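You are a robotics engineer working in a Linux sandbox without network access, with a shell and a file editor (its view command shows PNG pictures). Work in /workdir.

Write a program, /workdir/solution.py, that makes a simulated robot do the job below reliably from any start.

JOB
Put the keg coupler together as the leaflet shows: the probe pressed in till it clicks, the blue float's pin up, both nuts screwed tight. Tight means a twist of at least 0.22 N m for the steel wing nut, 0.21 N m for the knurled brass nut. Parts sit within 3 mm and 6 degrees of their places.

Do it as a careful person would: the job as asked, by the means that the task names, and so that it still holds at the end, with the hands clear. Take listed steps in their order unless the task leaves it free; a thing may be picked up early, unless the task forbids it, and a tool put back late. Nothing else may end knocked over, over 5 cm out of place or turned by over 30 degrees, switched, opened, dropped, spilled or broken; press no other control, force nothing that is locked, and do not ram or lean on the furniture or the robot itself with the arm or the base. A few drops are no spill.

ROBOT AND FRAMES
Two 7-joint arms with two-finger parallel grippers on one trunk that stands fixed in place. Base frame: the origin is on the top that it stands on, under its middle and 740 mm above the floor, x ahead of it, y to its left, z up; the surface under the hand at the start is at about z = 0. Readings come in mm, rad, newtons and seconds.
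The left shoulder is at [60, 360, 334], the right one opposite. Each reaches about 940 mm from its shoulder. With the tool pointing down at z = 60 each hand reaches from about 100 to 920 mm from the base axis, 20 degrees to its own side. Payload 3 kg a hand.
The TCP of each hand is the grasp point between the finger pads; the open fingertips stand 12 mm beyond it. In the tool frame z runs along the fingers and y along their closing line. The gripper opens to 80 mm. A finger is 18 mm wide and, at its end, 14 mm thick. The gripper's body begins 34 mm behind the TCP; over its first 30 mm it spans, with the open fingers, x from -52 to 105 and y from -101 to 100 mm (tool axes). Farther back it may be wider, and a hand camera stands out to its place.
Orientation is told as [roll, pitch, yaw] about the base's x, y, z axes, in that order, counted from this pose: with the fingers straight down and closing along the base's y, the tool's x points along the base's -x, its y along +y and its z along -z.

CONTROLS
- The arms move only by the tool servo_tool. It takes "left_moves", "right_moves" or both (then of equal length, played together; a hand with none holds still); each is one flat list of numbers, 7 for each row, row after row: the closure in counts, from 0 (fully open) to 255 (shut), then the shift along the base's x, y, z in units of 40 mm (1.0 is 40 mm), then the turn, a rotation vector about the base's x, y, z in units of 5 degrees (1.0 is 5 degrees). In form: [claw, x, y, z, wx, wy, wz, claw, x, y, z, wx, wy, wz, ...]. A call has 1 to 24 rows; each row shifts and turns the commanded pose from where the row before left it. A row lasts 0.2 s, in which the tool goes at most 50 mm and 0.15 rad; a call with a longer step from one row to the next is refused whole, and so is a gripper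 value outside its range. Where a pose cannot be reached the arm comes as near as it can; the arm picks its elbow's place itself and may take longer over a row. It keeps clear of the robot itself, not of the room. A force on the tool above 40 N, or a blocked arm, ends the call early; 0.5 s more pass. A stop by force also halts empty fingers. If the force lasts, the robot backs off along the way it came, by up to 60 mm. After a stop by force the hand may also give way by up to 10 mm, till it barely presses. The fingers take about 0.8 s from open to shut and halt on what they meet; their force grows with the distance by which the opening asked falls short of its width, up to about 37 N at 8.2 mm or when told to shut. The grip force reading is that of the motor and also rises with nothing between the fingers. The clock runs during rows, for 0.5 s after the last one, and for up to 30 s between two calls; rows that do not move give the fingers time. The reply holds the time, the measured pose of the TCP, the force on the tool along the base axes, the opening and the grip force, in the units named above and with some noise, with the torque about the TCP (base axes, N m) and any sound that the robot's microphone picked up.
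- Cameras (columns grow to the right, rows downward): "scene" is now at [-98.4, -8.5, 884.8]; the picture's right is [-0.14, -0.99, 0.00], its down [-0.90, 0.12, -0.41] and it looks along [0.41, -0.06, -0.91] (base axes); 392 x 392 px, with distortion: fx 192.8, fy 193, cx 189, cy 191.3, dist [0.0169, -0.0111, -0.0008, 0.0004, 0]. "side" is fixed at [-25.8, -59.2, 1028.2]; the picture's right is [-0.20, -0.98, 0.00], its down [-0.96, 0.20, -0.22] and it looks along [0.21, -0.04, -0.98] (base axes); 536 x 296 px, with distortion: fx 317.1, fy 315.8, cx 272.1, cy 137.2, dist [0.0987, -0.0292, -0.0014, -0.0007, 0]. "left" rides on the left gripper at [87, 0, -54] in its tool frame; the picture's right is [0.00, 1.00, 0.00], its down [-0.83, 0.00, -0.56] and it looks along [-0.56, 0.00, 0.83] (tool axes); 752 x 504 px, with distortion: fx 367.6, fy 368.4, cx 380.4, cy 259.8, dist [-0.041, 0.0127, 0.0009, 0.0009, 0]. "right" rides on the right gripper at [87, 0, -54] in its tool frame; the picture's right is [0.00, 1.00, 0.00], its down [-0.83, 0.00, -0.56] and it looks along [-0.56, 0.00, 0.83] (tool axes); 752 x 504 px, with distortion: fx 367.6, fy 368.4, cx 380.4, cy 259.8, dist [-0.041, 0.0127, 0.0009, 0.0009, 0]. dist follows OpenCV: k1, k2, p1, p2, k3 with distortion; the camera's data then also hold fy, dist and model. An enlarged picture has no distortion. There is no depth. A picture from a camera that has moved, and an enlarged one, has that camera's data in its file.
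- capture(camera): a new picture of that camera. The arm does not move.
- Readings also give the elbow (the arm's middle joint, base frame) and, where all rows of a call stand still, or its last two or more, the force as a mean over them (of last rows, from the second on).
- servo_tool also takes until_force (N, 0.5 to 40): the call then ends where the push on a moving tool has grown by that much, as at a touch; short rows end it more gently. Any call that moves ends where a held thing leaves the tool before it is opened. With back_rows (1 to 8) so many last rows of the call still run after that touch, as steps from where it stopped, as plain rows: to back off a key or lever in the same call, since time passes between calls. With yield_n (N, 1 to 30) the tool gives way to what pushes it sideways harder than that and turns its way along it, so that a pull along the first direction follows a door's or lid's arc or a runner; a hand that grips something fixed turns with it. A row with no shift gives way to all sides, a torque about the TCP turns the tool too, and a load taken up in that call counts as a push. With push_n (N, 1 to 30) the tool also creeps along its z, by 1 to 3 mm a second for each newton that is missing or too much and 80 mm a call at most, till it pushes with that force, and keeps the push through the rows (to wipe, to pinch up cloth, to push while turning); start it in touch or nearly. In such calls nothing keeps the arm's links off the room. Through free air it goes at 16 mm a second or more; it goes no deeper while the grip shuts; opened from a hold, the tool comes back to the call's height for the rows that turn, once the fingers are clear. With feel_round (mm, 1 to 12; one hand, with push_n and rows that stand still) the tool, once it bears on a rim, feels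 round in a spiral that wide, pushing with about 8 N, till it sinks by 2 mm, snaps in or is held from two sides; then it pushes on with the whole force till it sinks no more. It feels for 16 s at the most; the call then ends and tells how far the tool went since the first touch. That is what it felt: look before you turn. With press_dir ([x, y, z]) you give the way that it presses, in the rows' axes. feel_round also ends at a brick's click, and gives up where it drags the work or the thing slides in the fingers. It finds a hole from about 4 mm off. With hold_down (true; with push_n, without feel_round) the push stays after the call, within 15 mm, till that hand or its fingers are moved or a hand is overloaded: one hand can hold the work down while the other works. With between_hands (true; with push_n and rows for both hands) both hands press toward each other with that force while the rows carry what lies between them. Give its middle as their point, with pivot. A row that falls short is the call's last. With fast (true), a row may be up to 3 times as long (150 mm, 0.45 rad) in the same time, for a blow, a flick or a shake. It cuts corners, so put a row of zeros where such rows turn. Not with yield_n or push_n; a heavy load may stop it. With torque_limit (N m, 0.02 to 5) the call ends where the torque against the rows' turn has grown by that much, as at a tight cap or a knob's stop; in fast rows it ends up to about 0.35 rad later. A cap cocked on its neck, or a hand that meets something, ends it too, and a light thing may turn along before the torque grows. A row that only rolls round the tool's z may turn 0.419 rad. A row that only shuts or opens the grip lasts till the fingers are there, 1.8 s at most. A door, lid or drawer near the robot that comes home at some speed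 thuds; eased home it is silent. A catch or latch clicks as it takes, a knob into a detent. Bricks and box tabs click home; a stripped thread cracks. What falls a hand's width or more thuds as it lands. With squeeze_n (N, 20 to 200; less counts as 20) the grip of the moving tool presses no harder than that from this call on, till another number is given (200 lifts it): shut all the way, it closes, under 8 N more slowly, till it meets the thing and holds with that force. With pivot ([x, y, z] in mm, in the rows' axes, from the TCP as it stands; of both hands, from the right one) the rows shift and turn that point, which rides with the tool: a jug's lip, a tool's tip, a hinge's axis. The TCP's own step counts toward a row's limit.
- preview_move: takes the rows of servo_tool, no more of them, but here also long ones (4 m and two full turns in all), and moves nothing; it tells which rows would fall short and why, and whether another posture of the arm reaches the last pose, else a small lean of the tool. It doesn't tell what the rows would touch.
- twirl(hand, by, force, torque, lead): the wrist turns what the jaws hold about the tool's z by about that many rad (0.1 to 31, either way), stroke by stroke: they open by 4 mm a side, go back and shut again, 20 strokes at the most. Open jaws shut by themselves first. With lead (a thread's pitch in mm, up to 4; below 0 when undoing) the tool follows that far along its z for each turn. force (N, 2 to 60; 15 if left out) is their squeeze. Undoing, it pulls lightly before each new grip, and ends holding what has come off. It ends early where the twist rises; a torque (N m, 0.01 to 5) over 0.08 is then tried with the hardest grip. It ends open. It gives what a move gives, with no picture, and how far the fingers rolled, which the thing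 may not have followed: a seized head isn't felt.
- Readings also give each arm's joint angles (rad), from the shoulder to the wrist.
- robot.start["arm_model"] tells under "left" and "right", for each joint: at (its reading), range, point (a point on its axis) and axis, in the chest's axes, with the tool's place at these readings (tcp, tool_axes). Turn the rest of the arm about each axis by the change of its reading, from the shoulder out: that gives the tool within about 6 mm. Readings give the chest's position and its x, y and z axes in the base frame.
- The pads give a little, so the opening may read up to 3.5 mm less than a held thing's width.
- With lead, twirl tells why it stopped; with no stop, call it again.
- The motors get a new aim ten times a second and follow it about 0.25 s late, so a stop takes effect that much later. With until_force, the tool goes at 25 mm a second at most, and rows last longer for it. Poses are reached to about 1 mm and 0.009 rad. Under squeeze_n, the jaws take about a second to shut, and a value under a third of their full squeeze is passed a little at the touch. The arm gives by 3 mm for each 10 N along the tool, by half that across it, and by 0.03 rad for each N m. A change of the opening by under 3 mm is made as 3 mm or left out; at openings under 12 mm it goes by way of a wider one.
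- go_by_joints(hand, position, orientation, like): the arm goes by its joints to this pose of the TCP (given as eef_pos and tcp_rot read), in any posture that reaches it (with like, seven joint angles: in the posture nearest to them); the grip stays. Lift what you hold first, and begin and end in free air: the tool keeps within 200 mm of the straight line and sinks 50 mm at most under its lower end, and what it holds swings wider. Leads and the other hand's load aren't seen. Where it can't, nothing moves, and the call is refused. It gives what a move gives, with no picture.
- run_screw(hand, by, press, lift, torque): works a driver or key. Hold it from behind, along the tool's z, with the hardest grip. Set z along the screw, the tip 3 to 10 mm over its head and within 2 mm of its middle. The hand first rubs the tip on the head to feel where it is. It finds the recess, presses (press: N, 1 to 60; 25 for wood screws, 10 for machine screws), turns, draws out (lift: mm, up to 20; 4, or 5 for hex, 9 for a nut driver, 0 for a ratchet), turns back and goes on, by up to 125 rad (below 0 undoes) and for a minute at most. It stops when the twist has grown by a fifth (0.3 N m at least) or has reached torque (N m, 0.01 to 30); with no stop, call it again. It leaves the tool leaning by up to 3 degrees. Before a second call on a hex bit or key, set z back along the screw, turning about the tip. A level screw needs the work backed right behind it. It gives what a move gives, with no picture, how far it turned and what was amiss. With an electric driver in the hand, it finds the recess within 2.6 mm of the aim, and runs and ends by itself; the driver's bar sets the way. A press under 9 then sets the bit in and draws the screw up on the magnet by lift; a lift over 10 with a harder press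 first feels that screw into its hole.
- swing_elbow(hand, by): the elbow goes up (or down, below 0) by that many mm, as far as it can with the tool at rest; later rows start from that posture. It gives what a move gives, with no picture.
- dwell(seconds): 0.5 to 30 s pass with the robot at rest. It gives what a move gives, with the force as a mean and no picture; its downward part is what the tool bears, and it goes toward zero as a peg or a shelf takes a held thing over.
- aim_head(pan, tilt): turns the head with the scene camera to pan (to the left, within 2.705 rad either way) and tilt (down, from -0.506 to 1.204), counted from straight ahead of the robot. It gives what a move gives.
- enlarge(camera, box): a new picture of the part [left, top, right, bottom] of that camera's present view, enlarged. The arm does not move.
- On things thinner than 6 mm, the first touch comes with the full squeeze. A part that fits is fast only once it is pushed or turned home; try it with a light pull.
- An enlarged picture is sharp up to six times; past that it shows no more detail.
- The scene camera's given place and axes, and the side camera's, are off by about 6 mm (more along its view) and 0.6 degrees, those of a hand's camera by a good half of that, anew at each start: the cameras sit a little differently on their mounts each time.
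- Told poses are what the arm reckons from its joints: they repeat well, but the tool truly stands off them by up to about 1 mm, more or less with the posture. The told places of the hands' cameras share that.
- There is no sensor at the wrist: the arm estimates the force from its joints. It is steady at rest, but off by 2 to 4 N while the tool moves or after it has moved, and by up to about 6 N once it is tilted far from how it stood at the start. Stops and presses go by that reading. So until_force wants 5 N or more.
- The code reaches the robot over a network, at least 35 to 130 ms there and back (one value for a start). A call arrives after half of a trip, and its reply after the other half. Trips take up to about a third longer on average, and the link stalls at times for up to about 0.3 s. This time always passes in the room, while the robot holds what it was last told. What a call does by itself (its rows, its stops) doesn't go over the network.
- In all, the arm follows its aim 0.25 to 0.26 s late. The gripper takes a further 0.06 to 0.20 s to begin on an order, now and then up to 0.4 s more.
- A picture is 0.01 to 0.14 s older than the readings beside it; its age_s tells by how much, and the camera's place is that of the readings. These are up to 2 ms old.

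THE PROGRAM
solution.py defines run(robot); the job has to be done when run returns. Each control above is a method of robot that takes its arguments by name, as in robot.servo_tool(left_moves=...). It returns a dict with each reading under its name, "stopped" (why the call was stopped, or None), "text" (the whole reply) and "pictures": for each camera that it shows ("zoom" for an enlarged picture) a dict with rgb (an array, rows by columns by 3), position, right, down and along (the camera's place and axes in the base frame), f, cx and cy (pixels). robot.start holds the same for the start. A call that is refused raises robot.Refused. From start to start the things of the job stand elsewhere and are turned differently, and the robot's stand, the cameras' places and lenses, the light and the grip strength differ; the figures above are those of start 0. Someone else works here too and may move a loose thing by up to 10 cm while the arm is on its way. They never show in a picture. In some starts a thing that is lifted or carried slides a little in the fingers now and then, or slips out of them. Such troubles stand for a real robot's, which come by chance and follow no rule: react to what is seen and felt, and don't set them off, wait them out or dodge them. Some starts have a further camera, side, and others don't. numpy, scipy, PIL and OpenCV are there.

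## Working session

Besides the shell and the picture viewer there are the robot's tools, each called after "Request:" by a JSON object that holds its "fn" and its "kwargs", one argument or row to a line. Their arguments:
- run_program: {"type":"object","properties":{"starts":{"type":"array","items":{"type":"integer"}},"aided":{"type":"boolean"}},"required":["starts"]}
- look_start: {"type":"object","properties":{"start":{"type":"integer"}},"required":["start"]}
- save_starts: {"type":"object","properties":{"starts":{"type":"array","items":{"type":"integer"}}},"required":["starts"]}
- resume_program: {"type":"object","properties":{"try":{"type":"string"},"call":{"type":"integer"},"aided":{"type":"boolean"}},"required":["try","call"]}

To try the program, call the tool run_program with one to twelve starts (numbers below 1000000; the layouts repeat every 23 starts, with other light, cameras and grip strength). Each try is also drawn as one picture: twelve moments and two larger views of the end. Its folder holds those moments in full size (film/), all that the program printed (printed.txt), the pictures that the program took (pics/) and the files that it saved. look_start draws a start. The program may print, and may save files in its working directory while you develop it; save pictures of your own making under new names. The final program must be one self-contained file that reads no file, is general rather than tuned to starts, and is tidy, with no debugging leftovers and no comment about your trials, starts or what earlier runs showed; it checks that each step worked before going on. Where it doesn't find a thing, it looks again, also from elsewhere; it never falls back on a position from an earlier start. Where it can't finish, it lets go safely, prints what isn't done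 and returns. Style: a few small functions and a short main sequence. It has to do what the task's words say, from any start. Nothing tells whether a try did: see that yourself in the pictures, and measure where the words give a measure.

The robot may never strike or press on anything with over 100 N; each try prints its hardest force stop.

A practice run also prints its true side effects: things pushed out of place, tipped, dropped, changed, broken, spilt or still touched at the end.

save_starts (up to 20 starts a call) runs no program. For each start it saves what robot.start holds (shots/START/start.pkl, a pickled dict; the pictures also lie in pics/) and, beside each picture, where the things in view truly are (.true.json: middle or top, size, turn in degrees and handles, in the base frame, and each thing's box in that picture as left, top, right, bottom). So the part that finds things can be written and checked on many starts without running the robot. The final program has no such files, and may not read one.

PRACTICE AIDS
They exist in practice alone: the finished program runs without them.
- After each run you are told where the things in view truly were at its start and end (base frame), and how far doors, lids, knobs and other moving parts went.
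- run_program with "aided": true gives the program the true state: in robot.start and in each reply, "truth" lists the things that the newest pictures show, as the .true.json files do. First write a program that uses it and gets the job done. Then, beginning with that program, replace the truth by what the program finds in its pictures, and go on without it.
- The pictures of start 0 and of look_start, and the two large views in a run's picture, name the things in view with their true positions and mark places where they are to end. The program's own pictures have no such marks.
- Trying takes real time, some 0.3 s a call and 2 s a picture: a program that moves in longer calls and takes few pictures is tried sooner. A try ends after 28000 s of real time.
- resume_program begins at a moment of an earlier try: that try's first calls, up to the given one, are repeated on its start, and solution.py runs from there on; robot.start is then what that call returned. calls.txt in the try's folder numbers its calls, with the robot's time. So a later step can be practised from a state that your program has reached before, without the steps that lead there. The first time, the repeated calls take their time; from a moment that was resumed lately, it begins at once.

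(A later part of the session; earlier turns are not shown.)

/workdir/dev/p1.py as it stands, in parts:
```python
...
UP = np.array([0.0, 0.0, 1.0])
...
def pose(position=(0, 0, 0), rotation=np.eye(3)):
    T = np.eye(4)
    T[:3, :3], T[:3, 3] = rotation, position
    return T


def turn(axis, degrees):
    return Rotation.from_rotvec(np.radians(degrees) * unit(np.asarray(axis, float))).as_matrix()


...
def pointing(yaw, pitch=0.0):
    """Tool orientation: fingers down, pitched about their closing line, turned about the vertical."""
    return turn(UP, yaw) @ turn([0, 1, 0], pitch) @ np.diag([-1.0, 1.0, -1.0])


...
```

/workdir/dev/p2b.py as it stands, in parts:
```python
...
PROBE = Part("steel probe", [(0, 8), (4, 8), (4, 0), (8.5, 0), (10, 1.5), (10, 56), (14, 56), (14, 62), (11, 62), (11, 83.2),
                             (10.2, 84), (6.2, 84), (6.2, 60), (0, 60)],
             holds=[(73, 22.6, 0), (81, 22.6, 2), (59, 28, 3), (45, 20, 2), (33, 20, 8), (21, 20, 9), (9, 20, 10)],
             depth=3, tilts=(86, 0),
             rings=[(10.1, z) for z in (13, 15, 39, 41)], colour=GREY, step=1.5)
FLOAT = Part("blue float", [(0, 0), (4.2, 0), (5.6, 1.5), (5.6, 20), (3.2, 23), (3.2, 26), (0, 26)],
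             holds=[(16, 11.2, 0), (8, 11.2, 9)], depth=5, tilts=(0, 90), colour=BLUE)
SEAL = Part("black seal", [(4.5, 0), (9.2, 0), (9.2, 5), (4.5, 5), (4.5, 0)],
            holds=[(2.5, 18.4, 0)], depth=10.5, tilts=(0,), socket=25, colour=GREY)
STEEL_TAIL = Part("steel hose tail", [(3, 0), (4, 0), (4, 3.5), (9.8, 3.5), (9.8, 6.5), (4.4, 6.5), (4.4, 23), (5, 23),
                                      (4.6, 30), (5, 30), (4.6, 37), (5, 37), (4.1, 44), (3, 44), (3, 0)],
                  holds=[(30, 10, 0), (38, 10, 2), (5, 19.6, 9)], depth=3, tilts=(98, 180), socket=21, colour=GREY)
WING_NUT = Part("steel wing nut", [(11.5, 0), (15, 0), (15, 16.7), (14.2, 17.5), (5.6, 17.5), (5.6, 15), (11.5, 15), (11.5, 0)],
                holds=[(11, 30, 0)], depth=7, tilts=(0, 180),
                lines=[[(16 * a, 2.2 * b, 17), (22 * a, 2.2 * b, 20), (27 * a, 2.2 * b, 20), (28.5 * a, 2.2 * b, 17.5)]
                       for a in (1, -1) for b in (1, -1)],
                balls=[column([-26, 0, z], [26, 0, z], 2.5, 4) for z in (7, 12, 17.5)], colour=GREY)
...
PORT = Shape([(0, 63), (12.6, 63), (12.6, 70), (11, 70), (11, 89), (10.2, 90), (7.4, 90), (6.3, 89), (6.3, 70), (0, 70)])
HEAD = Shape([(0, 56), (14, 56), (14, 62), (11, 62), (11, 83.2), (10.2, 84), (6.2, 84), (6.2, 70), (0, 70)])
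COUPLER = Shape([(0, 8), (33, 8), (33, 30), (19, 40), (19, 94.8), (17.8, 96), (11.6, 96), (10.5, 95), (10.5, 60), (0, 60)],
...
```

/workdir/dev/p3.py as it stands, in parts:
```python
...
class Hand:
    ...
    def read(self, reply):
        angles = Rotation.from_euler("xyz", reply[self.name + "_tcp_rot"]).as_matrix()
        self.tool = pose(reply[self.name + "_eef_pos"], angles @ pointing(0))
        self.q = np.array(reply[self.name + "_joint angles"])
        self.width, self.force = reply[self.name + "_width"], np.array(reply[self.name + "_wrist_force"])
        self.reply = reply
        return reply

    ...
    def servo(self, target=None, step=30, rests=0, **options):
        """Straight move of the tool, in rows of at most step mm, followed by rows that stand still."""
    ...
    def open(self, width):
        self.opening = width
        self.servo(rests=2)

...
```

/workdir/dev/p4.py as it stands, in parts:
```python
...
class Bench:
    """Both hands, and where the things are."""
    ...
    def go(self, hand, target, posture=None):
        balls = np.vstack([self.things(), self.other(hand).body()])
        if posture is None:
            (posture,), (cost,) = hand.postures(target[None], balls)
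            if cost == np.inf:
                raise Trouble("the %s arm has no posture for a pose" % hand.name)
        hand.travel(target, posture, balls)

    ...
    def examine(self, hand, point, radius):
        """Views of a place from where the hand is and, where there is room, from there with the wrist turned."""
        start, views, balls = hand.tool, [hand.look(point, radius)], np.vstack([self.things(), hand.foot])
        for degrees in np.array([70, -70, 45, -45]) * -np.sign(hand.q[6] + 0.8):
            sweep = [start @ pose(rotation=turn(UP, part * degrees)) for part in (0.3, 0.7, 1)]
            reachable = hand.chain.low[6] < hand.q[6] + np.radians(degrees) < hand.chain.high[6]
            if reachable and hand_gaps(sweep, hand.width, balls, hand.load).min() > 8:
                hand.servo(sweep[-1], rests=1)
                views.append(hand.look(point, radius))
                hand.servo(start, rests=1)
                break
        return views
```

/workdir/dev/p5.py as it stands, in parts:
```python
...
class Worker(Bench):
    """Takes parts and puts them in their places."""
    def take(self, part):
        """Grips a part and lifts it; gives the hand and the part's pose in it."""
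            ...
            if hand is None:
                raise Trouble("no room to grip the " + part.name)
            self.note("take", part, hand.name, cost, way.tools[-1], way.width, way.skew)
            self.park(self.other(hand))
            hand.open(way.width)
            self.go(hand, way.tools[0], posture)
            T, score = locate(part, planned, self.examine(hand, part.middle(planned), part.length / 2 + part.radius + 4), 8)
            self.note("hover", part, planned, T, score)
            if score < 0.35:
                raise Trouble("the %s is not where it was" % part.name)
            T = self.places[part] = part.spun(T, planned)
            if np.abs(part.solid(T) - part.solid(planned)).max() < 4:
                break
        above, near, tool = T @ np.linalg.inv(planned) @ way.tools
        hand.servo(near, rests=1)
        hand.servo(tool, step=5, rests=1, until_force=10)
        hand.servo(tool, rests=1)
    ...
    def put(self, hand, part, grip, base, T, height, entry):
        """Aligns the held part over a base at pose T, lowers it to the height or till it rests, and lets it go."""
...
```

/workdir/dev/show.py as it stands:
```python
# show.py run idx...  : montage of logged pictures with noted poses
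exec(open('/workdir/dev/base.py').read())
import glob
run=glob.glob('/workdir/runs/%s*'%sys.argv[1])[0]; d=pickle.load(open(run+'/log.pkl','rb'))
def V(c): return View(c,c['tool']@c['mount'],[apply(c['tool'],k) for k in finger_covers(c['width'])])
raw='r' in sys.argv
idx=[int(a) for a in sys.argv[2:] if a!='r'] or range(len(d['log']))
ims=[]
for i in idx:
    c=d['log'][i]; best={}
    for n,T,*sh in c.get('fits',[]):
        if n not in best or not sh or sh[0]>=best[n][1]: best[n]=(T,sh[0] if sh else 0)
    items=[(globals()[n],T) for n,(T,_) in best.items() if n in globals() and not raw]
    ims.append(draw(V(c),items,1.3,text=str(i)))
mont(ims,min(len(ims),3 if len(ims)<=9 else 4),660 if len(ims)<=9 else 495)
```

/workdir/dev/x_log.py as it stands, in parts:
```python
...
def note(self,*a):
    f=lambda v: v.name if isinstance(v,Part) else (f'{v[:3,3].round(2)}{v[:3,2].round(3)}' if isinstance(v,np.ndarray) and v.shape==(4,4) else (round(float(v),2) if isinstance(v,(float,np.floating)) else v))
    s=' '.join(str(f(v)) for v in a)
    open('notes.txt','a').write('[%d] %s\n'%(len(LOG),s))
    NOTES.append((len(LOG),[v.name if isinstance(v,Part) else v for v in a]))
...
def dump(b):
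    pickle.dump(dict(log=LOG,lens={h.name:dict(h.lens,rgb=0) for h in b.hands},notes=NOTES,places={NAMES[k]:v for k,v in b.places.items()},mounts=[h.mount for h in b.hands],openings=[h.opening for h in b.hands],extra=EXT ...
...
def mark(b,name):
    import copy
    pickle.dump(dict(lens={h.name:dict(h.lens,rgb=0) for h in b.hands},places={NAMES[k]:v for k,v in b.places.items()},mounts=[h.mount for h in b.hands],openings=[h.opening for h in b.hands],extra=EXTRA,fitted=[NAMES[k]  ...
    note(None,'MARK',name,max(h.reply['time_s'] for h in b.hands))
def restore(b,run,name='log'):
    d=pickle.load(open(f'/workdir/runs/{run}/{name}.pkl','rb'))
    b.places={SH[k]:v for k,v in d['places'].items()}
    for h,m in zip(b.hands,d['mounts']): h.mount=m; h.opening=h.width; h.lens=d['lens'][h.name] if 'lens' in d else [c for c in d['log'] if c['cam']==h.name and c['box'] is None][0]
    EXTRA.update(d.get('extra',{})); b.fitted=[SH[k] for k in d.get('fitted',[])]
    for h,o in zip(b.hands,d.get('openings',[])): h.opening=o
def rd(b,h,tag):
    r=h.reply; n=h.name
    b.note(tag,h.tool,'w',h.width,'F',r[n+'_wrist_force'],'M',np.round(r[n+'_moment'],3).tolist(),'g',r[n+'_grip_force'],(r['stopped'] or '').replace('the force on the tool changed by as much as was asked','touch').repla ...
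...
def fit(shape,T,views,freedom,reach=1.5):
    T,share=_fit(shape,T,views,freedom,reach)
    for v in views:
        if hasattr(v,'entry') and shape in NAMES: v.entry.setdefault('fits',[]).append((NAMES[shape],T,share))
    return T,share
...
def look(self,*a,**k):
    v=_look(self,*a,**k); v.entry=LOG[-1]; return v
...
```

View /tmp/m.png

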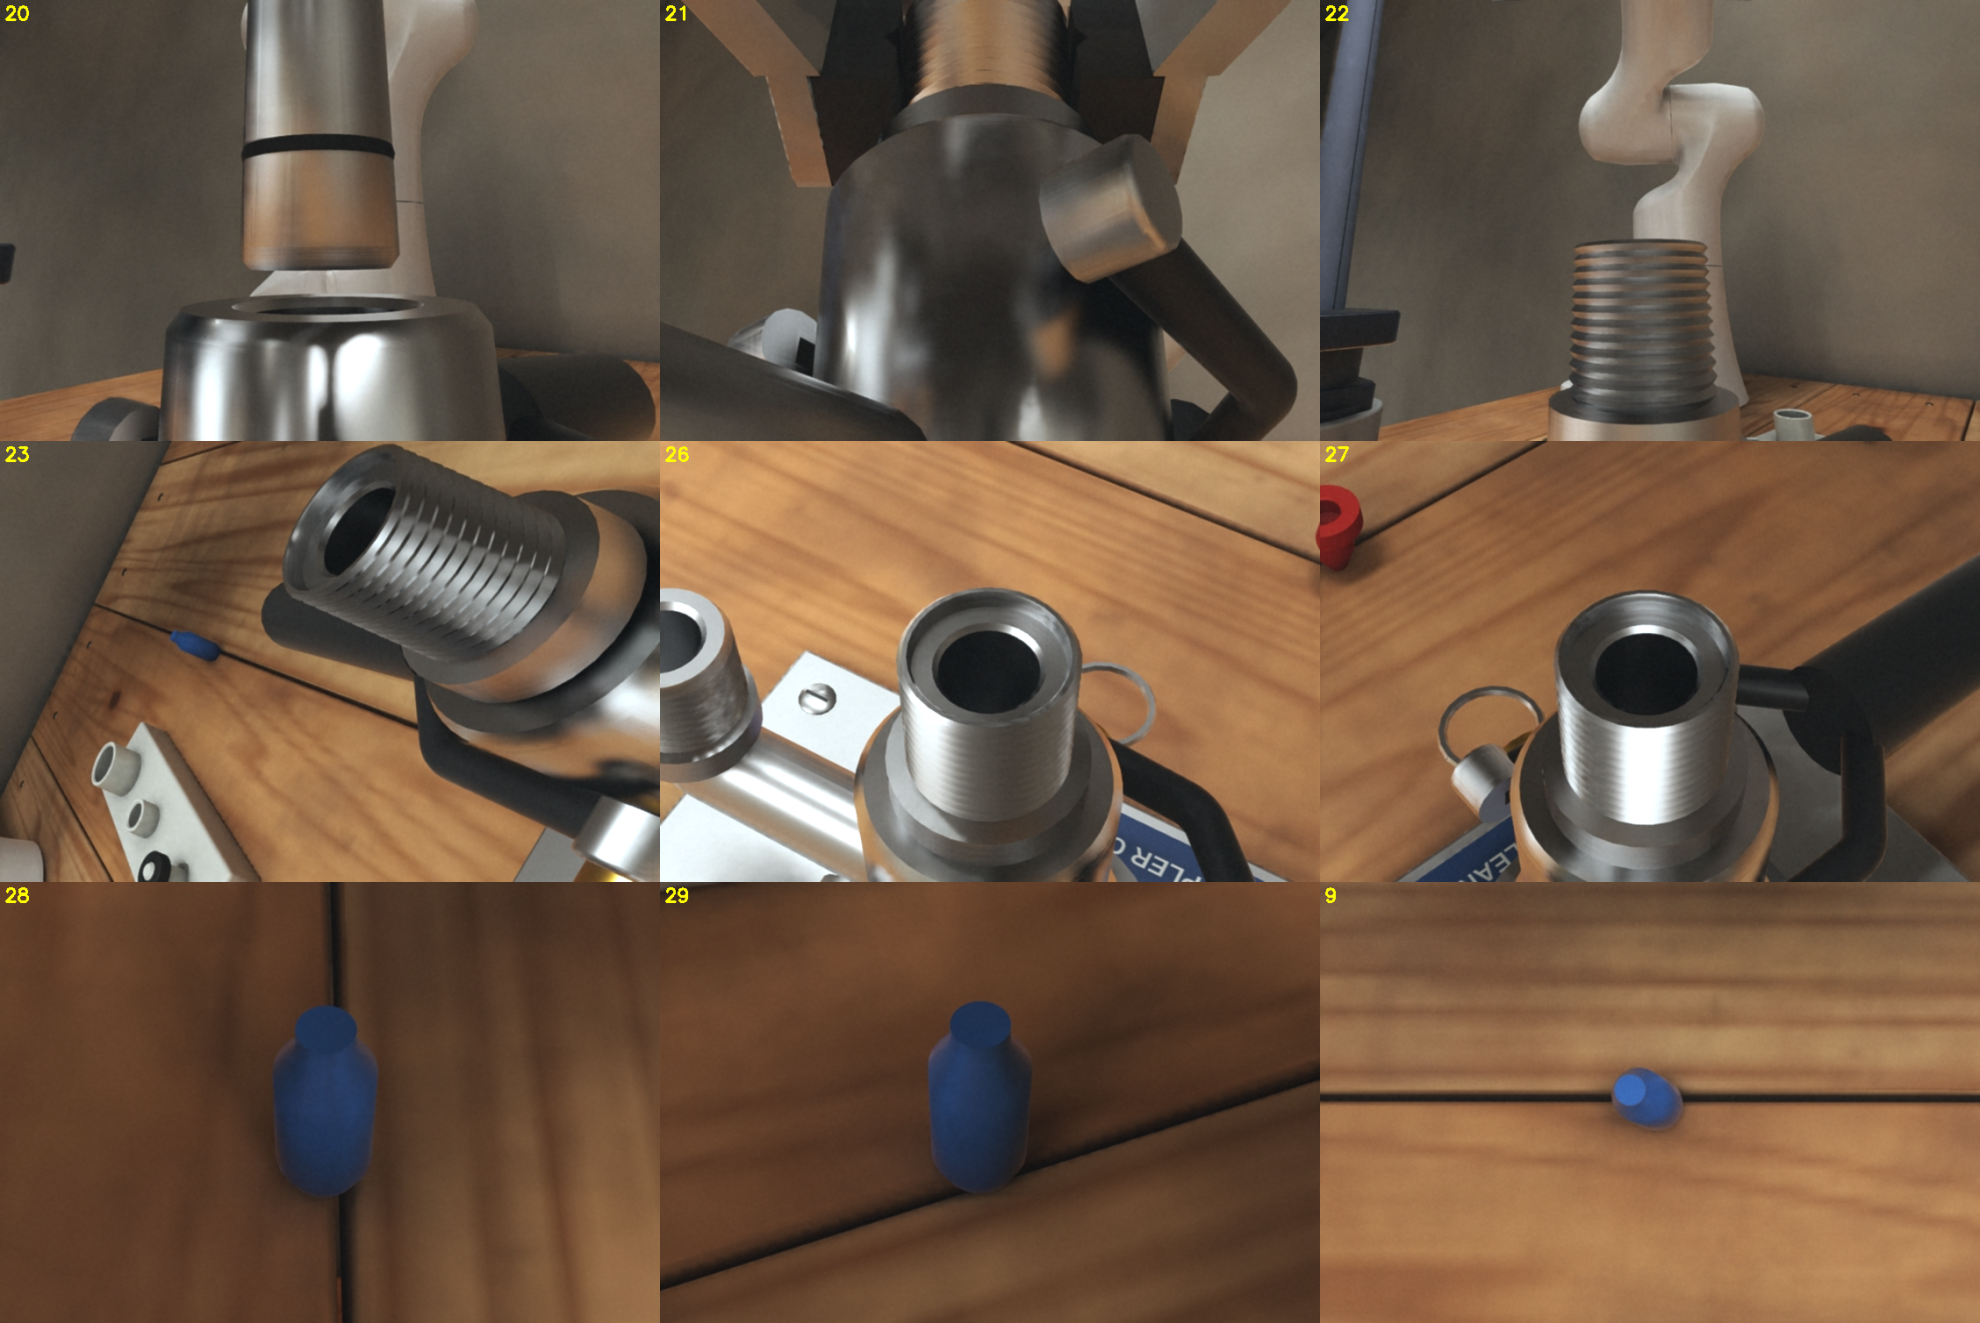

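```bash
cd /workdir/dev && sed -i 's/if score < 0.35:/if score < 0.15:/' p5.py && python3 - <<'E'
s=open('p2b.py').read()
s=s.replace("(11, 83.2), (10.2, 84), (6.2, 84), (6.2, 70), (0, 70)])","(11, 83.4), (10.4, 84), (9.6, 83), (9.6, 82), (7.2, 82), (6.2, 81), (6.2, 70), (0, 70)])")
open('p2b.py','w').write(s)
E
cat > x1.py <<'E'
Bench.rd=rd
def run(robot):
    b=Worker(robot); restore(b,'017_start5','probe'); L,R=b.hands
    try:
        b.places[PROBE][2,3]=40
        h,G=b.take(FLOAT)
        b.put(h,FLOAT,G,HEAD,b.places[PROBE],100,124); mark(b,'float')
        h,G=b.take(SEAL)
        b.places[SEAL]=b.put(h,SEAL,G,HEAD,b.places[PROBE],122,124); mark(b,'seal')
        h,G=b.take(STEEL_TAIL)
        b.places[STEEL_TAIL]=b.put(h,STEEL_TAIL,G,SEAL,b.places[SEAL],123.5,127); mark(b,'tail')
        h,G=b.take(WING_NUT)
        b.places[WING_NUT]=b.put(h,WING_NUT,G,STEEL_TAIL,b.places[STEEL_TAIL],120,167.5); mark(b,'wing')
    finally: dump(b)
E
./mk x_log.py x1.py
```

```text
(no output)
```

Request:
{"fn": "resume_program", "kwargs": {
  "try": "017_start5",
  "call": 83
}}

```text
start 5: the program ran to its end; ended at 356 s after 145 calls; force stops 0; side effects: none; picture: runs/018_start5/film.png
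truly, at the start (base frame, mm): blue check float middle [313.0, 250.0, 13.0], turned -28.0 degrees; black seal middle [216.0, 144.0, 28.0], turned 81.0 degrees; steel hose tail middle [314.0, -280.0, 43.0], turned 99.0 degrees; red gas valve middle [178.0, -29.0, 10.0], turned 103.0 degrees; brass hose tail middle [322.0, -329.0, 39.0], turned 99.0 degrees; steel probe middle [200.0, 46.0, 13.0], turned -145.0 degrees; steel wing nut middle [476.0, 119.0, 10.0], turned 5.0 degrees; knurled brass nut middle [450.0, -256.0, 10.0], turned 63.0 degrees; leaflet middle [612.0, -263.0, 133.0], turned -92.0 degrees; beer parts holder middle [224.0, 193.0, 16.0], turned -99.0 degrees; gas parts holder middle [314.0, -280.0, 17.0], turned -81.0 degrees; black linen tray middle [440.0, -660.0, 18.0], turned -90.0 degrees
truly, at the end (base frame, mm): blue check float middle [330.0, -49.0, 103.0], turned -8.0 degrees; black seal middle [330.0, -50.0, 124.0], turned 98.0 degrees; steel hose tail middle [329.0, -50.0, 144.0], turned 111.0 degrees; red gas valve middle [178.0, -29.0, 10.0], turned 103.0 degrees; brass hose tail middle [322.0, -329.0, 39.0], turned 99.0 degrees; steel probe middle [330.0, -50.0, 82.0], turned -35.0 degrees; steel wing nut middle [330.0, -50.0, 131.0], turned 59.0 degrees; knurled brass nut middle [450.0, -256.0, 10.0], turned 63.0 degrees; gas parts holder middle [314.0, -280.0, 17.0], turned -81.0 degrees; beer parts holder middle [224.0, 193.0, 16.0], turned -99.0 degrees; leaflet middle [612.0, -263.0, 133.0], turned -92.0 degrees
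```

```bash
cd /workdir/dev && cat ../runs/018_start5/notes.txt | cut -c1-190
```

```text
[0] take blue float right 1.64 [313.08 250.95  21.  ][ 0.  0. -1.] 25.2 0
[0] route left 2 0.08
[0] route right 2 0.17
[2] hover blue float [313.08 250.95   0.  ][0. 0. 1.] [312.76 250.21  -0.04][0. 0. 1.] 0.38
[2] down [313.4 250.1  20.5][ 0. -0. -1.] w 24.6 F [-1.2, -0.3, -0.4] M [0.06, -0.25, -0.04] g 0.0  
[2] shut [313.4 250.1  20.6][ 0. -0. -1.] w 10.2 F [-1.3, -0.3, -0.3] M [0.06, -0.25, -0.05] g 30.0  
[2] lifted [312.9 250.3  88. ][ 0.  0. -1.] w 10.2 F [-0.1, -0.4, 0.2] M [0.0, -0.04, -0.08] g 30.3  
[2] grip [-0.25  0.62 20.64][ 0.  0. -1.]
[3] held [ 0.57 -0.19 19.85][-0.01  0.01 -1.  ] 0.53
[3] put blue float 5.15 17.0 [329.65 -49.69 139.86][-0.01  0.   -1.  ] [ 0.94 -0.14 -0.09  2.68 -0.    0.62 -1.39]
[5] base [329.73 -49.6   39.77][0. 0. 1.] 0.45
[5] base [329.62 -50.12  40.54][0. 0. 1.] 0.46
[5] base [329.78 -49.81  39.93][0. 0. 1.] 0.43
[6] held [ 0.56  0.02 19.92][-0.01 -0.   -1.  ] 0.52
[6] aim [329.49 -49.53 119.85][-0.    0.01 -1.  ]
[6] entry [329.5 -48.8 147.7][ 0.    0.01 -1.  ] w 10.2 F [-0.8, -1.2, 0.6] M [0.1, -0.14, 0.03] g 29.5  
[7] low [329.8 -49.5 136.4][-0.01  0.01 -1.  ] w 10.2 F [-0.9, 0.0, 1.3] M [0.03, -0.09, 0.15] g 29.5 row 11 (right hand): touch 
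[7] foot [329.99 -49.76 116.48][ 0.01 -0.    1.  ]
[10] after [330.07 -50.42 100.28][-0.  0.  1.] 0.15
[10] MARK float 196.3
[10] take black seal right 1.92 [216.58 144.72  38.06][ 0.  0. -1.] 32.4 0
[12] hover black seal [216.58 144.72  25.06][0. 0. 1.] [216.08 144.01  25.03][0. 0. 1.] 0.38
[12] down [216.1 144.3  37.4][-0. -0. -1.] w 32.3 F [0.4, 0.0, 0.0] M [0.03, 0.03, 0.03] g 0.0  
[12] shut [215.8 144.3  37.3][ 0.01  0.   -1.  ] w 17.3 F [-0.3, -1.1, -1.0] M [0.14, -0.04, -0.01] g 8.9  
[12] lifted [216.3 144.  105.3][-0. -0. -1.] w 17.3 F [-0.6, -0.2, 0.5] M [0.0, -0.19, 0.04] g 8.6  
[12] grip [ 0.29  0.22 12.27][ 0.01 -0.   -1.  ]
[13] held [-1.28 -0.07 12.75][-0.02 -0.02 -1.  ] 0.52
[13] put black seal 2.92 2.5 [331.54 -50.17 140.22][-0.03  0.01 -1.  ] [ 0.93 -0.12 -0.09  2.68  0.03  0.59 -2.35]
[15] base [329.93 -50.18  39.76][0. 0. 1.] 0.44
[15] base [330.17 -49.69  39.81][0. 0. 1.] 0.47
[15] base [330.32 -50.09  40.42][0. 0. 1.] 0.44
[16] held [-1.45 -0.06 12.89][-0.02 -0.02 -1.  ] 0.54
[16] aim [332.09 -50.36 135.26][-0.02  0.02 -1.  ]
[16] entry [331.3 -50.4 141.1][-0.03  0.02 -1.  ] w 17.3 F [-2.1, 0.4, -0.6] M [-0.07, -0.29, 0.03] g 8.1  
[17] low [332.4 -50.5 136.2][-0.02  0.02 -1.  ] w 17.3 F [-1.0, 1.3, 1.0] M [-0.19, -0.16, 0.09] g 8.9 row 5 (right hand): touch 
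[17] foot [330.71 -50.24 123.34][-0.01  0.    1.  ]
[20] after [330.62 -49.9  123.17][-0. -0.  1.] 0.25
[20] MARK seal 240.8
[20] take steel hose tail left 1.73 [ 314.48 -278.82   54.32][ 0.  0. -1.] 24.0 0
[20] route left 2 0.04
[22] hover steel hose tail [ 314.48 -278.82   21.32][0. 0. 1.] [ 313.79 -279.72   21.54][0. 0. 1.] 0.54
[22] down [ 314.1 -279.2   54. ][ 0.  0. -1.] w 24.0 F [1.2, 0.2, 3.2] M [0.04, 0.08, 0.03] g 0.0  
[22] shut [ 314.  -279.2   53.9][ 0.  0. -1.] w 9.0 F [1.5, 0.1, 3.2] M [0.06, 0.19, 0.09] g 30.0  
[22] lifted [ 313.9 -279.5  120.7][-0.01 -0.   -1.  ] w 9.0 F [-0.7, 0.6, 1.0] M [-0.02, -0.12, -0.09] g 30.0  
[22] grip [-0.56 -0.04 32.36][ 0.  0. -1.]
[23] held [-0.62 -0.07 32.29][ 0.01  0.   -1.  ] 0.7
[23] put steel hose tail 0.3 0.0 [330.67 -49.59 158.8 ][ 0.    0.01 -1.  ] [ 0.78  0.04  0.2   2.41 -0.02  0.71 -0.7 ]
[23] route left 2 0.05
[25] base [331.6  -49.94 123.13][-0. -0.  1.] 0.25
[25] base [331.21 -49.36 123.04][-0. -0.  1.] 0.33
[25] base [331.06 -49.33 123.42][-0. -0.  1.] 0.3
[26] held [-0.64 -0.05 32.28][ 0.01  0.   -1.  ] 0.68
[26] aim [331.08 -49.04 156.02][ 0.    0.01 -1.  ]
[26] entry [331.3 -49.2 164.2][ 0.    0.01 -1.  ] w 9.0 F [-0.7, 0.5, 1.3] M [0.01, -0.08, 0.02] g 30.3  
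[27] low [331.2 -49.2 158.1][ 0.    0.01 -1.  ] w 9.0 F [-1.0, 0.9, 2.8] M [0.01, -0.01, 0.07] g 30.2 row 9 (left hand): touch 
[27] foot [331.13 -49.38 125.82][-0. -0.  1.]
[30] after [329.03 -50.14 123.14][-0.  0.  1.] 0.61
[30] MARK tail 294.4
[30] take steel wing nut left 3.13 [476.47 119.6   18.02][ 0.  0. -1.] 44.0 0
[30] route left 3 2.13
[32] hover steel wing nut [476.47 119.6    0.02][0. 0. 1.] [476.01 118.76   0.17][0. 0. 1.] 0.43
[32] down [476.  118.4  18.3][-0.  0. -1.] w 43.8 F [0.1, 0.2, 2.3] M [0.06, 0.02, 0.12] g 0.0  
[32] shut [475.9 118.4  18.2][-0.  0. -1.] w 28.8 F [0.0, 0.3, 2.3] M [0.03, 0.04, 0.12] g 29.5  
[32] lifted [475.8 119.2  84.2][ 0. -0. -1.] w 28.8 F [0.4, -0.8, 0.8] M [0.11, 0.16, -0.1] g 30.1  
[32] grip [ 0.11  0.35 18.03][ 0.  0. -1.]
[33] held [-0.56 -0.03 18.11][ 0.01  0.   -1.  ] 0.44
[33] put steel wing nut 1.35 0.0 [328.62 -50.23 141.11][-0.01 -0.   -1.  ] [ 0.77 -0.02  0.22  2.39  0.02  0.77  1.23]
[33] route left 2 0.49
[35] base [329.63 -49.87 122.87][-0.  0.  1.] 0.62
[35] base [329.42 -49.43 122.57][-0.  0.  1.] 0.57
[35] base [329.4  -49.93 123.21][-0.  0.  1.] 0.59
[36] held [-1.28  0.03 18.37][ 0.02  0.   -1.  ] 0.46
[36] aim [328.3  -50.26 138.45][-0.01 -0.   -1.  ]
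[36] entry [328.8 -50.7 190.4][-0.   -0.01 -1.  ] w 28.8 F [-0.7, -0.4, 0.5] M [0.11, -0.11, 0.02] g 29.9  
[37] low [330.  -49.8 139.3][-0.01 -0.   -1.  ] w 28.8 F [2.6, -1.0, 1.7] M [0.1, -0.13, 0.02] g 29.7 row 7 (left hand): touch 
[37] foot [331.14 -49.46 120.93][-0.01 -0.    1.  ]
[40] after [329.92 -49.91 121.2 ][0. 0. 1.] 0.41
[40] MARK wing 355.6
```

```bash
cd /workdir/dev && python3 show.py 018 2 6 7 8 10 12 16 17 18 19 22 23 26 27 28 29
```

```text
(no output)
```

View /tmp/m.png

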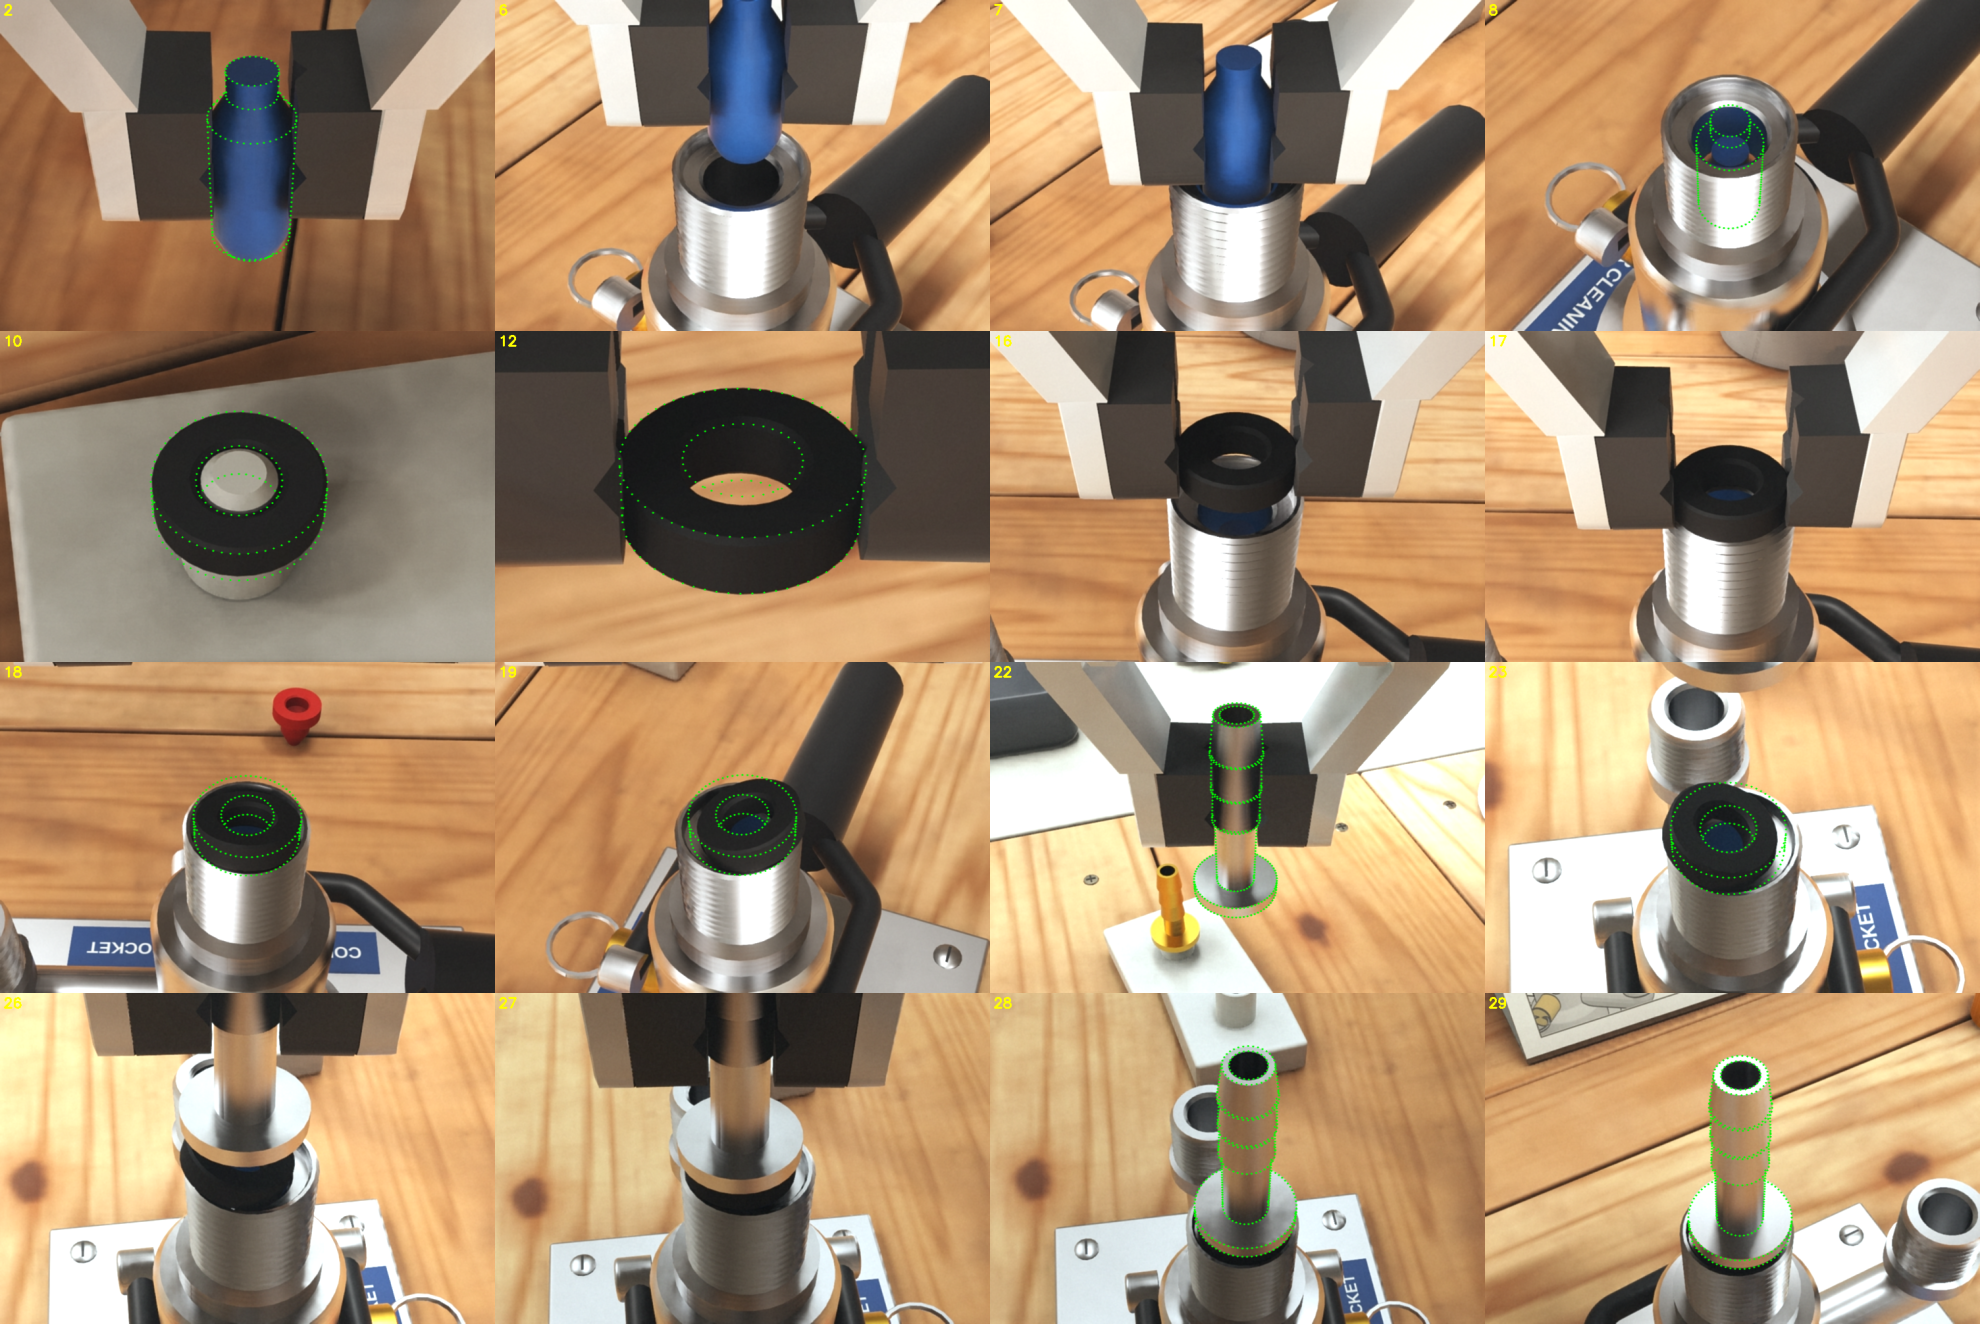

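```bash
cd /workdir/dev && python3 - <<'E'
s=open('p4.py').read()
s=s.replace("sweep = [start @ pose(rotation=turn(UP, part * degrees))","sweep = [start @ pose(rotation=turn(-UP, part * degrees))")
open('p4.py','w').write(s)
E
tail -2 ../runs/018_start5/calls.txt; cat > x1.py <<'E'
Bench.rd=rd
def run(robot):
    b=Worker(robot); restore(b,'018_start5','wing'); L,R=b.hands; h=L
    try:
        axis=np.array([329.9,-49.9,0]); N=b.places[WING_NUT]
        wing=np.degrees(np.arctan2(N[1,0],N[0,0])); now=np.degrees(np.arctan2(-h.tool[1,0],-h.tool[0,0]))
        b.note('wing',wing,now,h.q)
        tool=lambda yaw,z: pose(axis+z*UP,pointing(yaw))
        h.open(76); h.servo(tool(now,150)); z=137
        h.servo(tool(now,z),step=4,rests=1); h.servo(tool(now,z),rests=1)
        for k in range(14):
            h.open(0); rd(b,h,'grip %d'%k)
            h.servo(tool(now-90,z-0.5),torque_limit=0.12); rd(b,h,' a')
            if not h.reply['stopped']: h.servo(tool(now-179,z-1),torque_limit=0.12); rd(b,h,' b')
            if h.reply['stopped']: break
            h.open(76); h.servo(tool(now-90,z)); h.servo(tool(now,z))
            if k%2==0:
                T,s=fit(WING_NUT,N,[h.look(axis+130*UP,32)],np.diag([.3,.3,3,0.01,0.01,.1]),2); b.note('nut',T,s,np.degrees(np.arctan2(T[1,0],T[0,0]))); N=T
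        h.servo(rests=3); rd(b,h,'rest'); b.note(h.q); mark(b,'snug')
        for k in range(8):
            h.servo(h.tool@pose(rotation=turn(UP,4)),rests=3); rd(b,h,'step'); b.note(h.q[6]*57.3)
            if abs(h.reply['left_moment'][2])>0.45: break
    finally: dump(b)
E
./mk x_log.py x1.py
```

```text
227 352.5 s enlarge
228 355.6 s servo_tool
```

Request:
{"fn": "resume_program", "kwargs": {
  "try": "018_start5",
  "call": 228
}}

```text
start 5: the program ran to its end; ended at 377 s after 15 calls; force stops 0; side effects: kc wing nut is still touched; picture: runs/019_start5/film.png
truly, at the start (base frame, mm): blue check float middle [313.0, 250.0, 13.0], turned -28.0 degrees; black seal middle [216.0, 144.0, 28.0], turned 81.0 degrees; steel hose tail middle [314.0, -280.0, 43.0], turned 99.0 degrees; red gas valve middle [178.0, -29.0, 10.0], turned 103.0 degrees; brass hose tail middle [322.0, -329.0, 39.0], turned 99.0 degrees; steel probe middle [200.0, 46.0, 13.0], turned -145.0 degrees; steel wing nut middle [476.0, 119.0, 10.0], turned 5.0 degrees; knurled brass nut middle [450.0, -256.0, 10.0], turned 63.0 degrees; leaflet middle [612.0, -263.0, 133.0], turned -92.0 degrees; beer parts holder middle [224.0, 193.0, 16.0], turned -99.0 degrees; gas parts holder middle [314.0, -280.0, 17.0], turned -81.0 degrees; black linen tray middle [440.0, -660.0, 18.0], turned -90.0 degrees
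truly, at the end (base frame, mm): blue check float middle [330.0, -49.0, 103.0], turned -8.0 degrees; black seal middle [330.0, -50.0, 124.0], turned 98.0 degrees; steel hose tail middle [329.0, -50.0, 144.0], turned 111.0 degrees; red gas valve middle [178.0, -29.0, 10.0], turned 103.0 degrees; brass hose tail middle [322.0, -329.0, 39.0], turned 99.0 degrees; steel probe middle [330.0, -50.0, 82.0], turned -35.0 degrees; steel wing nut middle [330.0, -50.0, 131.0], turned 24.0 degrees; knurled brass nut middle [450.0, -256.0, 10.0], turned 63.0 degrees; gas parts holder middle [314.0, -280.0, 17.0], turned -81.0 degrees; beer parts holder middle [224.0, 193.0, 16.0], turned -99.0 degrees; leaflet middle [612.0, -263.0, 133.0], turned -92.0 degrees
```

```bash
cd /workdir/dev && cat ../runs/019_start5/notes.txt | cut -c1-220
```

```text
[0] wing -68.81 14.09 [-0.6  -0.7   1.52  2.33  0.85  1.06  0.64]
[0] grip 0 [329.9 -50.  137.1][-0.  0. -1.] w 28.8 F [0.4, 1.5, 1.5] M [0.19, 0.06, -0.03] g 29.8  
[0]  a [329.9 -49.9 137.1][-0.    0.01 -1.  ] w 28.8 F [0.7, 0.5, 2.0] M [0.09, 0.12, 0.02] g 30.4 row 2 (left hand): the torque grew by the amount asked 
[0] rest [329.9 -49.9 137.1][-0.    0.01 -1.  ] w 28.8 F [0.5, 0.1, 2.0] M [0.05, 0.09, 0.01] g 30.2  
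[0] [-0.8  -0.73  1.82  2.35  1.    0.88  0.5 ]
[0] MARK snug 364.9
[0] step [329.9 -49.9 137.1][-0.    0.01 -1.  ] w 28.8 F [0.6, -0.7, 2.2] M [0.19, 0.08, -0.02] g 30.0  
[0] 24.81
[0] step [329.9 -49.9 137.1][-0.    0.01 -1.  ] w 28.8 F [0.5, -1.0, 2.2] M [0.11, 0.06, -0.07] g 30.0  
[0] 21.32
[0] step [329.9 -49.9 137. ][-0.    0.01 -1.  ] w 28.8 F [-0.6, 0.1, 1.5] M [0.05, 0.05, 0.0] g 29.6  
[0] 17.88
[0] step [329.9 -49.9 137. ][-0.    0.01 -1.  ] w 28.8 F [0.1, 0.1, 1.1] M [-0.09, 0.01, 0.13] g 29.6  
[0] 14.32
[0] step [329.9 -49.8 137. ][-0.    0.01 -1.  ] w 28.8 F [-0.2, -0.6, 1.0] M [0.2, -0.07, 0.01] g 30.1  
[0] 10.77
[0] step [329.9 -49.8 137. ][ 0.    0.01 -1.  ] w 28.8 F [-0.1, 0.5, 1.0] M [0.06, 0.04, 0.03] g 29.9  
[0] 7.22
[0] step [329.9 -49.8 137. ][-0.    0.01 -1.  ] w 28.8 F [0.7, 0.3, 1.7] M [0.04, 0.0, -0.02] g 30.1  
[0] 3.38
[0] step [329.9 -49.8 136.9][-0.    0.01 -1.  ] w 28.8 F [0.7, 0.0, 2.4] M [0.09, 0.08, -0.06] g 29.8  
[0] -0.11
```

```bash
cd /workdir/dev && cat > x1.py <<'E'
Bench.rd=rd
def run(robot):
    b=Worker(robot); restore(b,'018_start5','wing'); L,R=b.hands; h=L
    try:
        axis=np.array([329.9,-49.9,0]); N=b.places[WING_NUT]
        now=np.degrees(np.arctan2(-h.tool[1,0],-h.tool[0,0]))
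        tool=lambda yaw,z: pose(axis+z*UP,pointing(yaw))
        b.go(h,tool(now,200)); b.note(h.q)
        h.open(76); h.servo(tool(now,150)); z=137
        h.servo(tool(now,z),step=4,rests=1); h.servo(tool(now,z),rests=1)
        for k in range(14):
            h.open(0); rd(b,h,'grip %d'%k); b.note(h.q,h.reply['left_elbow'])
            h.servo(tool(now-90,z-0.5),torque_limit=0.3); rd(b,h,' a')
            if not h.reply['stopped']: h.servo(tool(now-179,z-1),torque_limit=0.3); rd(b,h,' b')
            b.note(h.q,h.reply['left_elbow'])
            if h.reply['stopped']: break
            h.open(76); h.servo(tool(now-90,z)); h.servo(tool(now,z))
            if k%2==0:
                T,s=fit(WING_NUT,N,[h.look(axis+130*UP,32)],np.diag([.3,.3,3,0.01,0.01,.1]),2); b.note('nut',T,s,np.degrees(np.arctan2(T[1,0],T[0,0]))); N=T
        h.servo(rests=3); rd(b,h,'rest'); b.note(h.q); mark(b,'snug')
        for k in range(8):
            h.servo(h.tool@pose(rotation=turn(UP,4)),rests=3); rd(b,h,'step'); b.note(h.q[6]*57.3)
            if abs(h.reply['left_moment'][2])>0.45: break
    finally: dump(b)
E
./mk x_log.py x1.py
```

```text
(no output)
```

Request:
{"fn": "resume_program", "kwargs": {
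  "try": "018_start5",
  "call": 228
}}

```text
start 5: the program ran to its end; ended at 486 s after 50 calls; force stops 0; side effects: kc wing nut is still touched; picture: runs/020_start5/film.png
truly, at the start (base frame, mm): blue check float middle [313.0, 250.0, 13.0], turned -28.0 degrees; black seal middle [216.0, 144.0, 28.0], turned 81.0 degrees; steel hose tail middle [314.0, -280.0, 43.0], turned 99.0 degrees; red gas valve middle [178.0, -29.0, 10.0], turned 103.0 degrees; brass hose tail middle [322.0, -329.0, 39.0], turned 99.0 degrees; steel probe middle [200.0, 46.0, 13.0], turned -145.0 degrees; steel wing nut middle [476.0, 119.0, 10.0], turned 5.0 degrees; knurled brass nut middle [450.0, -256.0, 10.0], turned 63.0 degrees; leaflet middle [612.0, -263.0, 133.0], turned -92.0 degrees; beer parts holder middle [224.0, 193.0, 16.0], turned -99.0 degrees; gas parts holder middle [314.0, -280.0, 17.0], turned -81.0 degrees; black linen tray middle [440.0, -660.0, 18.0], turned -90.0 degrees
truly, at the end (base frame, mm): steel hose tail middle [329.0, -50.0, 144.0], turned 110.0 degrees; red gas valve middle [178.0, -29.0, 10.0], turned 103.0 degrees; brass hose tail middle [322.0, -329.0, 39.0], turned 99.0 degrees; steel probe middle [330.0, -50.0, 82.0], turned -35.0 degrees; steel wing nut middle [330.0, -50.0, 126.0], turned 34.0 degrees; knurled brass nut middle [450.0, -256.0, 10.0], turned 63.0 degrees; gas parts holder middle [314.0, -280.0, 17.0], turned -81.0 degrees; beer parts holder middle [224.0, 193.0, 16.0], turned -99.0 degrees; leaflet middle [612.0, -263.0, 133.0], turned -92.0 degrees
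```

```bash
cd /workdir/dev && cat ../runs/020_start5/notes.txt | cut -c1-220
```

```text
[0] [ 0.58  0.04  0.41  2.41 -0.03  0.7   1.25]
[0] grip 0 [329.9 -49.9 137.1][-0.    0.01 -1.  ] w 28.8 F [0.4, -0.2, 1.6] M [0.06, 0.13, -0.07] g 29.4  
[0] [ 0.59  0.19  0.39  2.43 -0.14  0.55  1.34] [154.1, 260.1, 630.0]
[0]  a [330.  -49.7 136.6][ 0.  0. -1.] w 28.8 F [-0.7, 0.2, 1.2] M [-0.02, 0.01, 0.01] g 30.0  
[0]  b [330.  -49.7 136.2][-0. -0. -1.] w 28.8 F [0.8, -0.5, 1.0] M [-0.06, -0.05, -0.04] g 29.6  
[0] [ 0.14  0.26  0.81  2.42 -0.35  0.57 -1.65] [184.9, 281.1, 625.0]
[1] nut [329.88 -49.78 120.82][-0.  0.  1.] 0.36 -68.75
[1] grip 1 [329.9 -49.9 136.8][ 0.    0.01 -1.  ] w 28.8 F [0.4, 0.5, 1.1] M [0.05, 0.0, 0.04] g 29.9  
[1] [ 0.61  0.18  0.37  2.43 -0.14  0.55  1.33] [153.0, 259.0, 630.9]
[1]  a [330.1 -49.7 136.4][-0.  0. -1.] w 28.8 F [1.5, -0.4, 1.0] M [-0.05, -0.08, 0.11] g 30.0  
[1]  b [330.  -49.7 136.3][ 0.  0. -1.] w 28.8 F [0.8, -1.7, 1.2] M [0.09, -0.16, 0.03] g 30.0  
[1] [ 0.18  0.25  0.78  2.42 -0.33  0.57 -1.65] [183.1, 279.0, 626.1]
[1] grip 2 [330.  -49.9 137.1][-0.    0.01 -1.  ] w 28.8 F [1.3, 0.0, 1.1] M [0.02, 0.2, -0.01] g 30.0  
[1] [ 0.62  0.18  0.35  2.43 -0.12  0.55  1.32] [151.9, 259.1, 630.0]
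[1]  a [329.9 -50.  136.7][ 0.  0. -1.] w 28.8 F [-0.5, 0.9, 0.3] M [0.0, -0.12, -0.2] g 30.0  
[1]  b [329.9 -50.1 136.2][ 0.  0. -1.] w 28.8 F [-0.1, -0.5, 2.3] M [0.14, 0.05, 0.02] g 30.3  
[1] [ 0.15  0.26  0.81  2.42 -0.35  0.57 -1.64] [184.9, 281.0, 625.0]
[2] nut [329.82 -49.66 118.93][-0.  0.  1.] 0.38 -70.3
[2] grip 3 [329.8 -49.8 136.7][-0.  0. -1.] w 28.8 F [-0.3, -1.1, 1.2] M [0.19, 0.02, -0.06] g 30.3  
[2] [ 0.61  0.18  0.37  2.43 -0.13  0.55  1.32] [152.9, 258.9, 631.0]
[2]  a [329.8 -49.7 136.4][ 0.  0. -1.] w 28.8 F [0.1, -1.2, 1.1] M [0.01, -0.06, -0.07] g 29.4  
[2]  b [329.8 -49.7 136. ][-0. -0. -1.] w 28.8 F [1.2, -1.3, -3.3] M [0.03, 0.02, -0.12] g 30.2  
[2] [ 0.17  0.25  0.78  2.42 -0.33  0.56 -1.66] [183.1, 279.0, 626.2]
[2] grip 4 [330.2 -49.7 137.2][-0.  0. -1.] w 28.8 F [0.9, -0.1, 1.2] M [0.02, 0.03, -0.06] g 30.2  
[2] [ 0.62  0.18  0.36  2.43 -0.12  0.55  1.32] [152.0, 259.0, 631.1]
[2]  a [330.  -50.2 136.8][ 0.  0. -1.] w 28.8 F [0.1, 1.2, 2.8] M [0.07, 0.04, -0.11] g 30.4  
[2]  b [329.5 -50.  136.3][ 0.  0. -1.] w 28.8 F [-0.2, 2.4, 8.0] M [0.1, 0.1, -0.02] g 29.8  
[2] [ 0.17  0.25  0.79  2.42 -0.33  0.56 -1.66] [182.9, 279.0, 625.9]
[3] nut [329.93 -49.83 117.19][-0.  0.  1.] 0.37 -70.43
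[3] grip 5 [330.3 -49.7 136.9][-0.   -0.01 -1.  ] w 28.8 F [-0.8, -0.1, 0.9] M [0.16, -0.04, 0.0] g 29.6  
[3] [ 0.62  0.18  0.35  2.43 -0.12  0.54  1.31] [151.9, 259.1, 631.0]
[3]  a [330.  -50.1 136.5][-0.  0. -1.] w 28.8 F [0.5, -0.5, 1.3] M [-0.04, 0.03, -0.08] g 29.7  
[3]  b [329.4 -50.  135.7][ 0.  0. -1.] w 28.8 F [-0.4, -1.4, -2.2] M [0.06, -0.23, 0.02] g 30.4  
[3] [ 0.2   0.24  0.76  2.42 -0.32  0.56 -1.66] [180.0, 278.0, 626.1]
[3] grip 6 [329.9 -49.9 137.1][-0.01 -0.   -1.  ] w 28.8 F [-0.1, 1.3, 1.2] M [0.08, -0.05, 0.07] g 29.5  
[3] [ 0.63  0.18  0.35  2.43 -0.11  0.54  1.31] [152.0, 258.9, 631.1]
[3]  a [329.8 -49.9 137. ][-0. -0. -1.] w 28.8 F [-0.8, -0.8, 0.9] M [0.13, -0.19, -0.04] g 30.2 row 5 (left hand): the torque grew by the amount asked 
[3] [ 0.58  0.18  0.4   2.43 -0.13  0.54  0.9 ] [154.1, 260.8, 631.0]
[3] rest [329.8 -49.9 137. ][-0. -0. -1.] w 28.8 F [-1.1, -0.8, 1.0] M [0.13, -0.2, -0.07] g 29.9  
[3] [ 0.58  0.18  0.4   2.43 -0.13  0.54  0.9 ]
[3] MARK snug 482.8
[3] step [329.8 -49.9 137. ][-0. -0. -1.] w 29.1 F [-0.6, -1.0, 1.4] M [0.1, -0.05, 0.28] g 29.7  
[3] 48.42
[3] step [329.8 -49.9 137. ][-0. -0. -1.] w 29.1 F [-0.4, -1.4, 1.3] M [0.25, -0.02, 0.52] g 29.8  
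[3] 44.92
```

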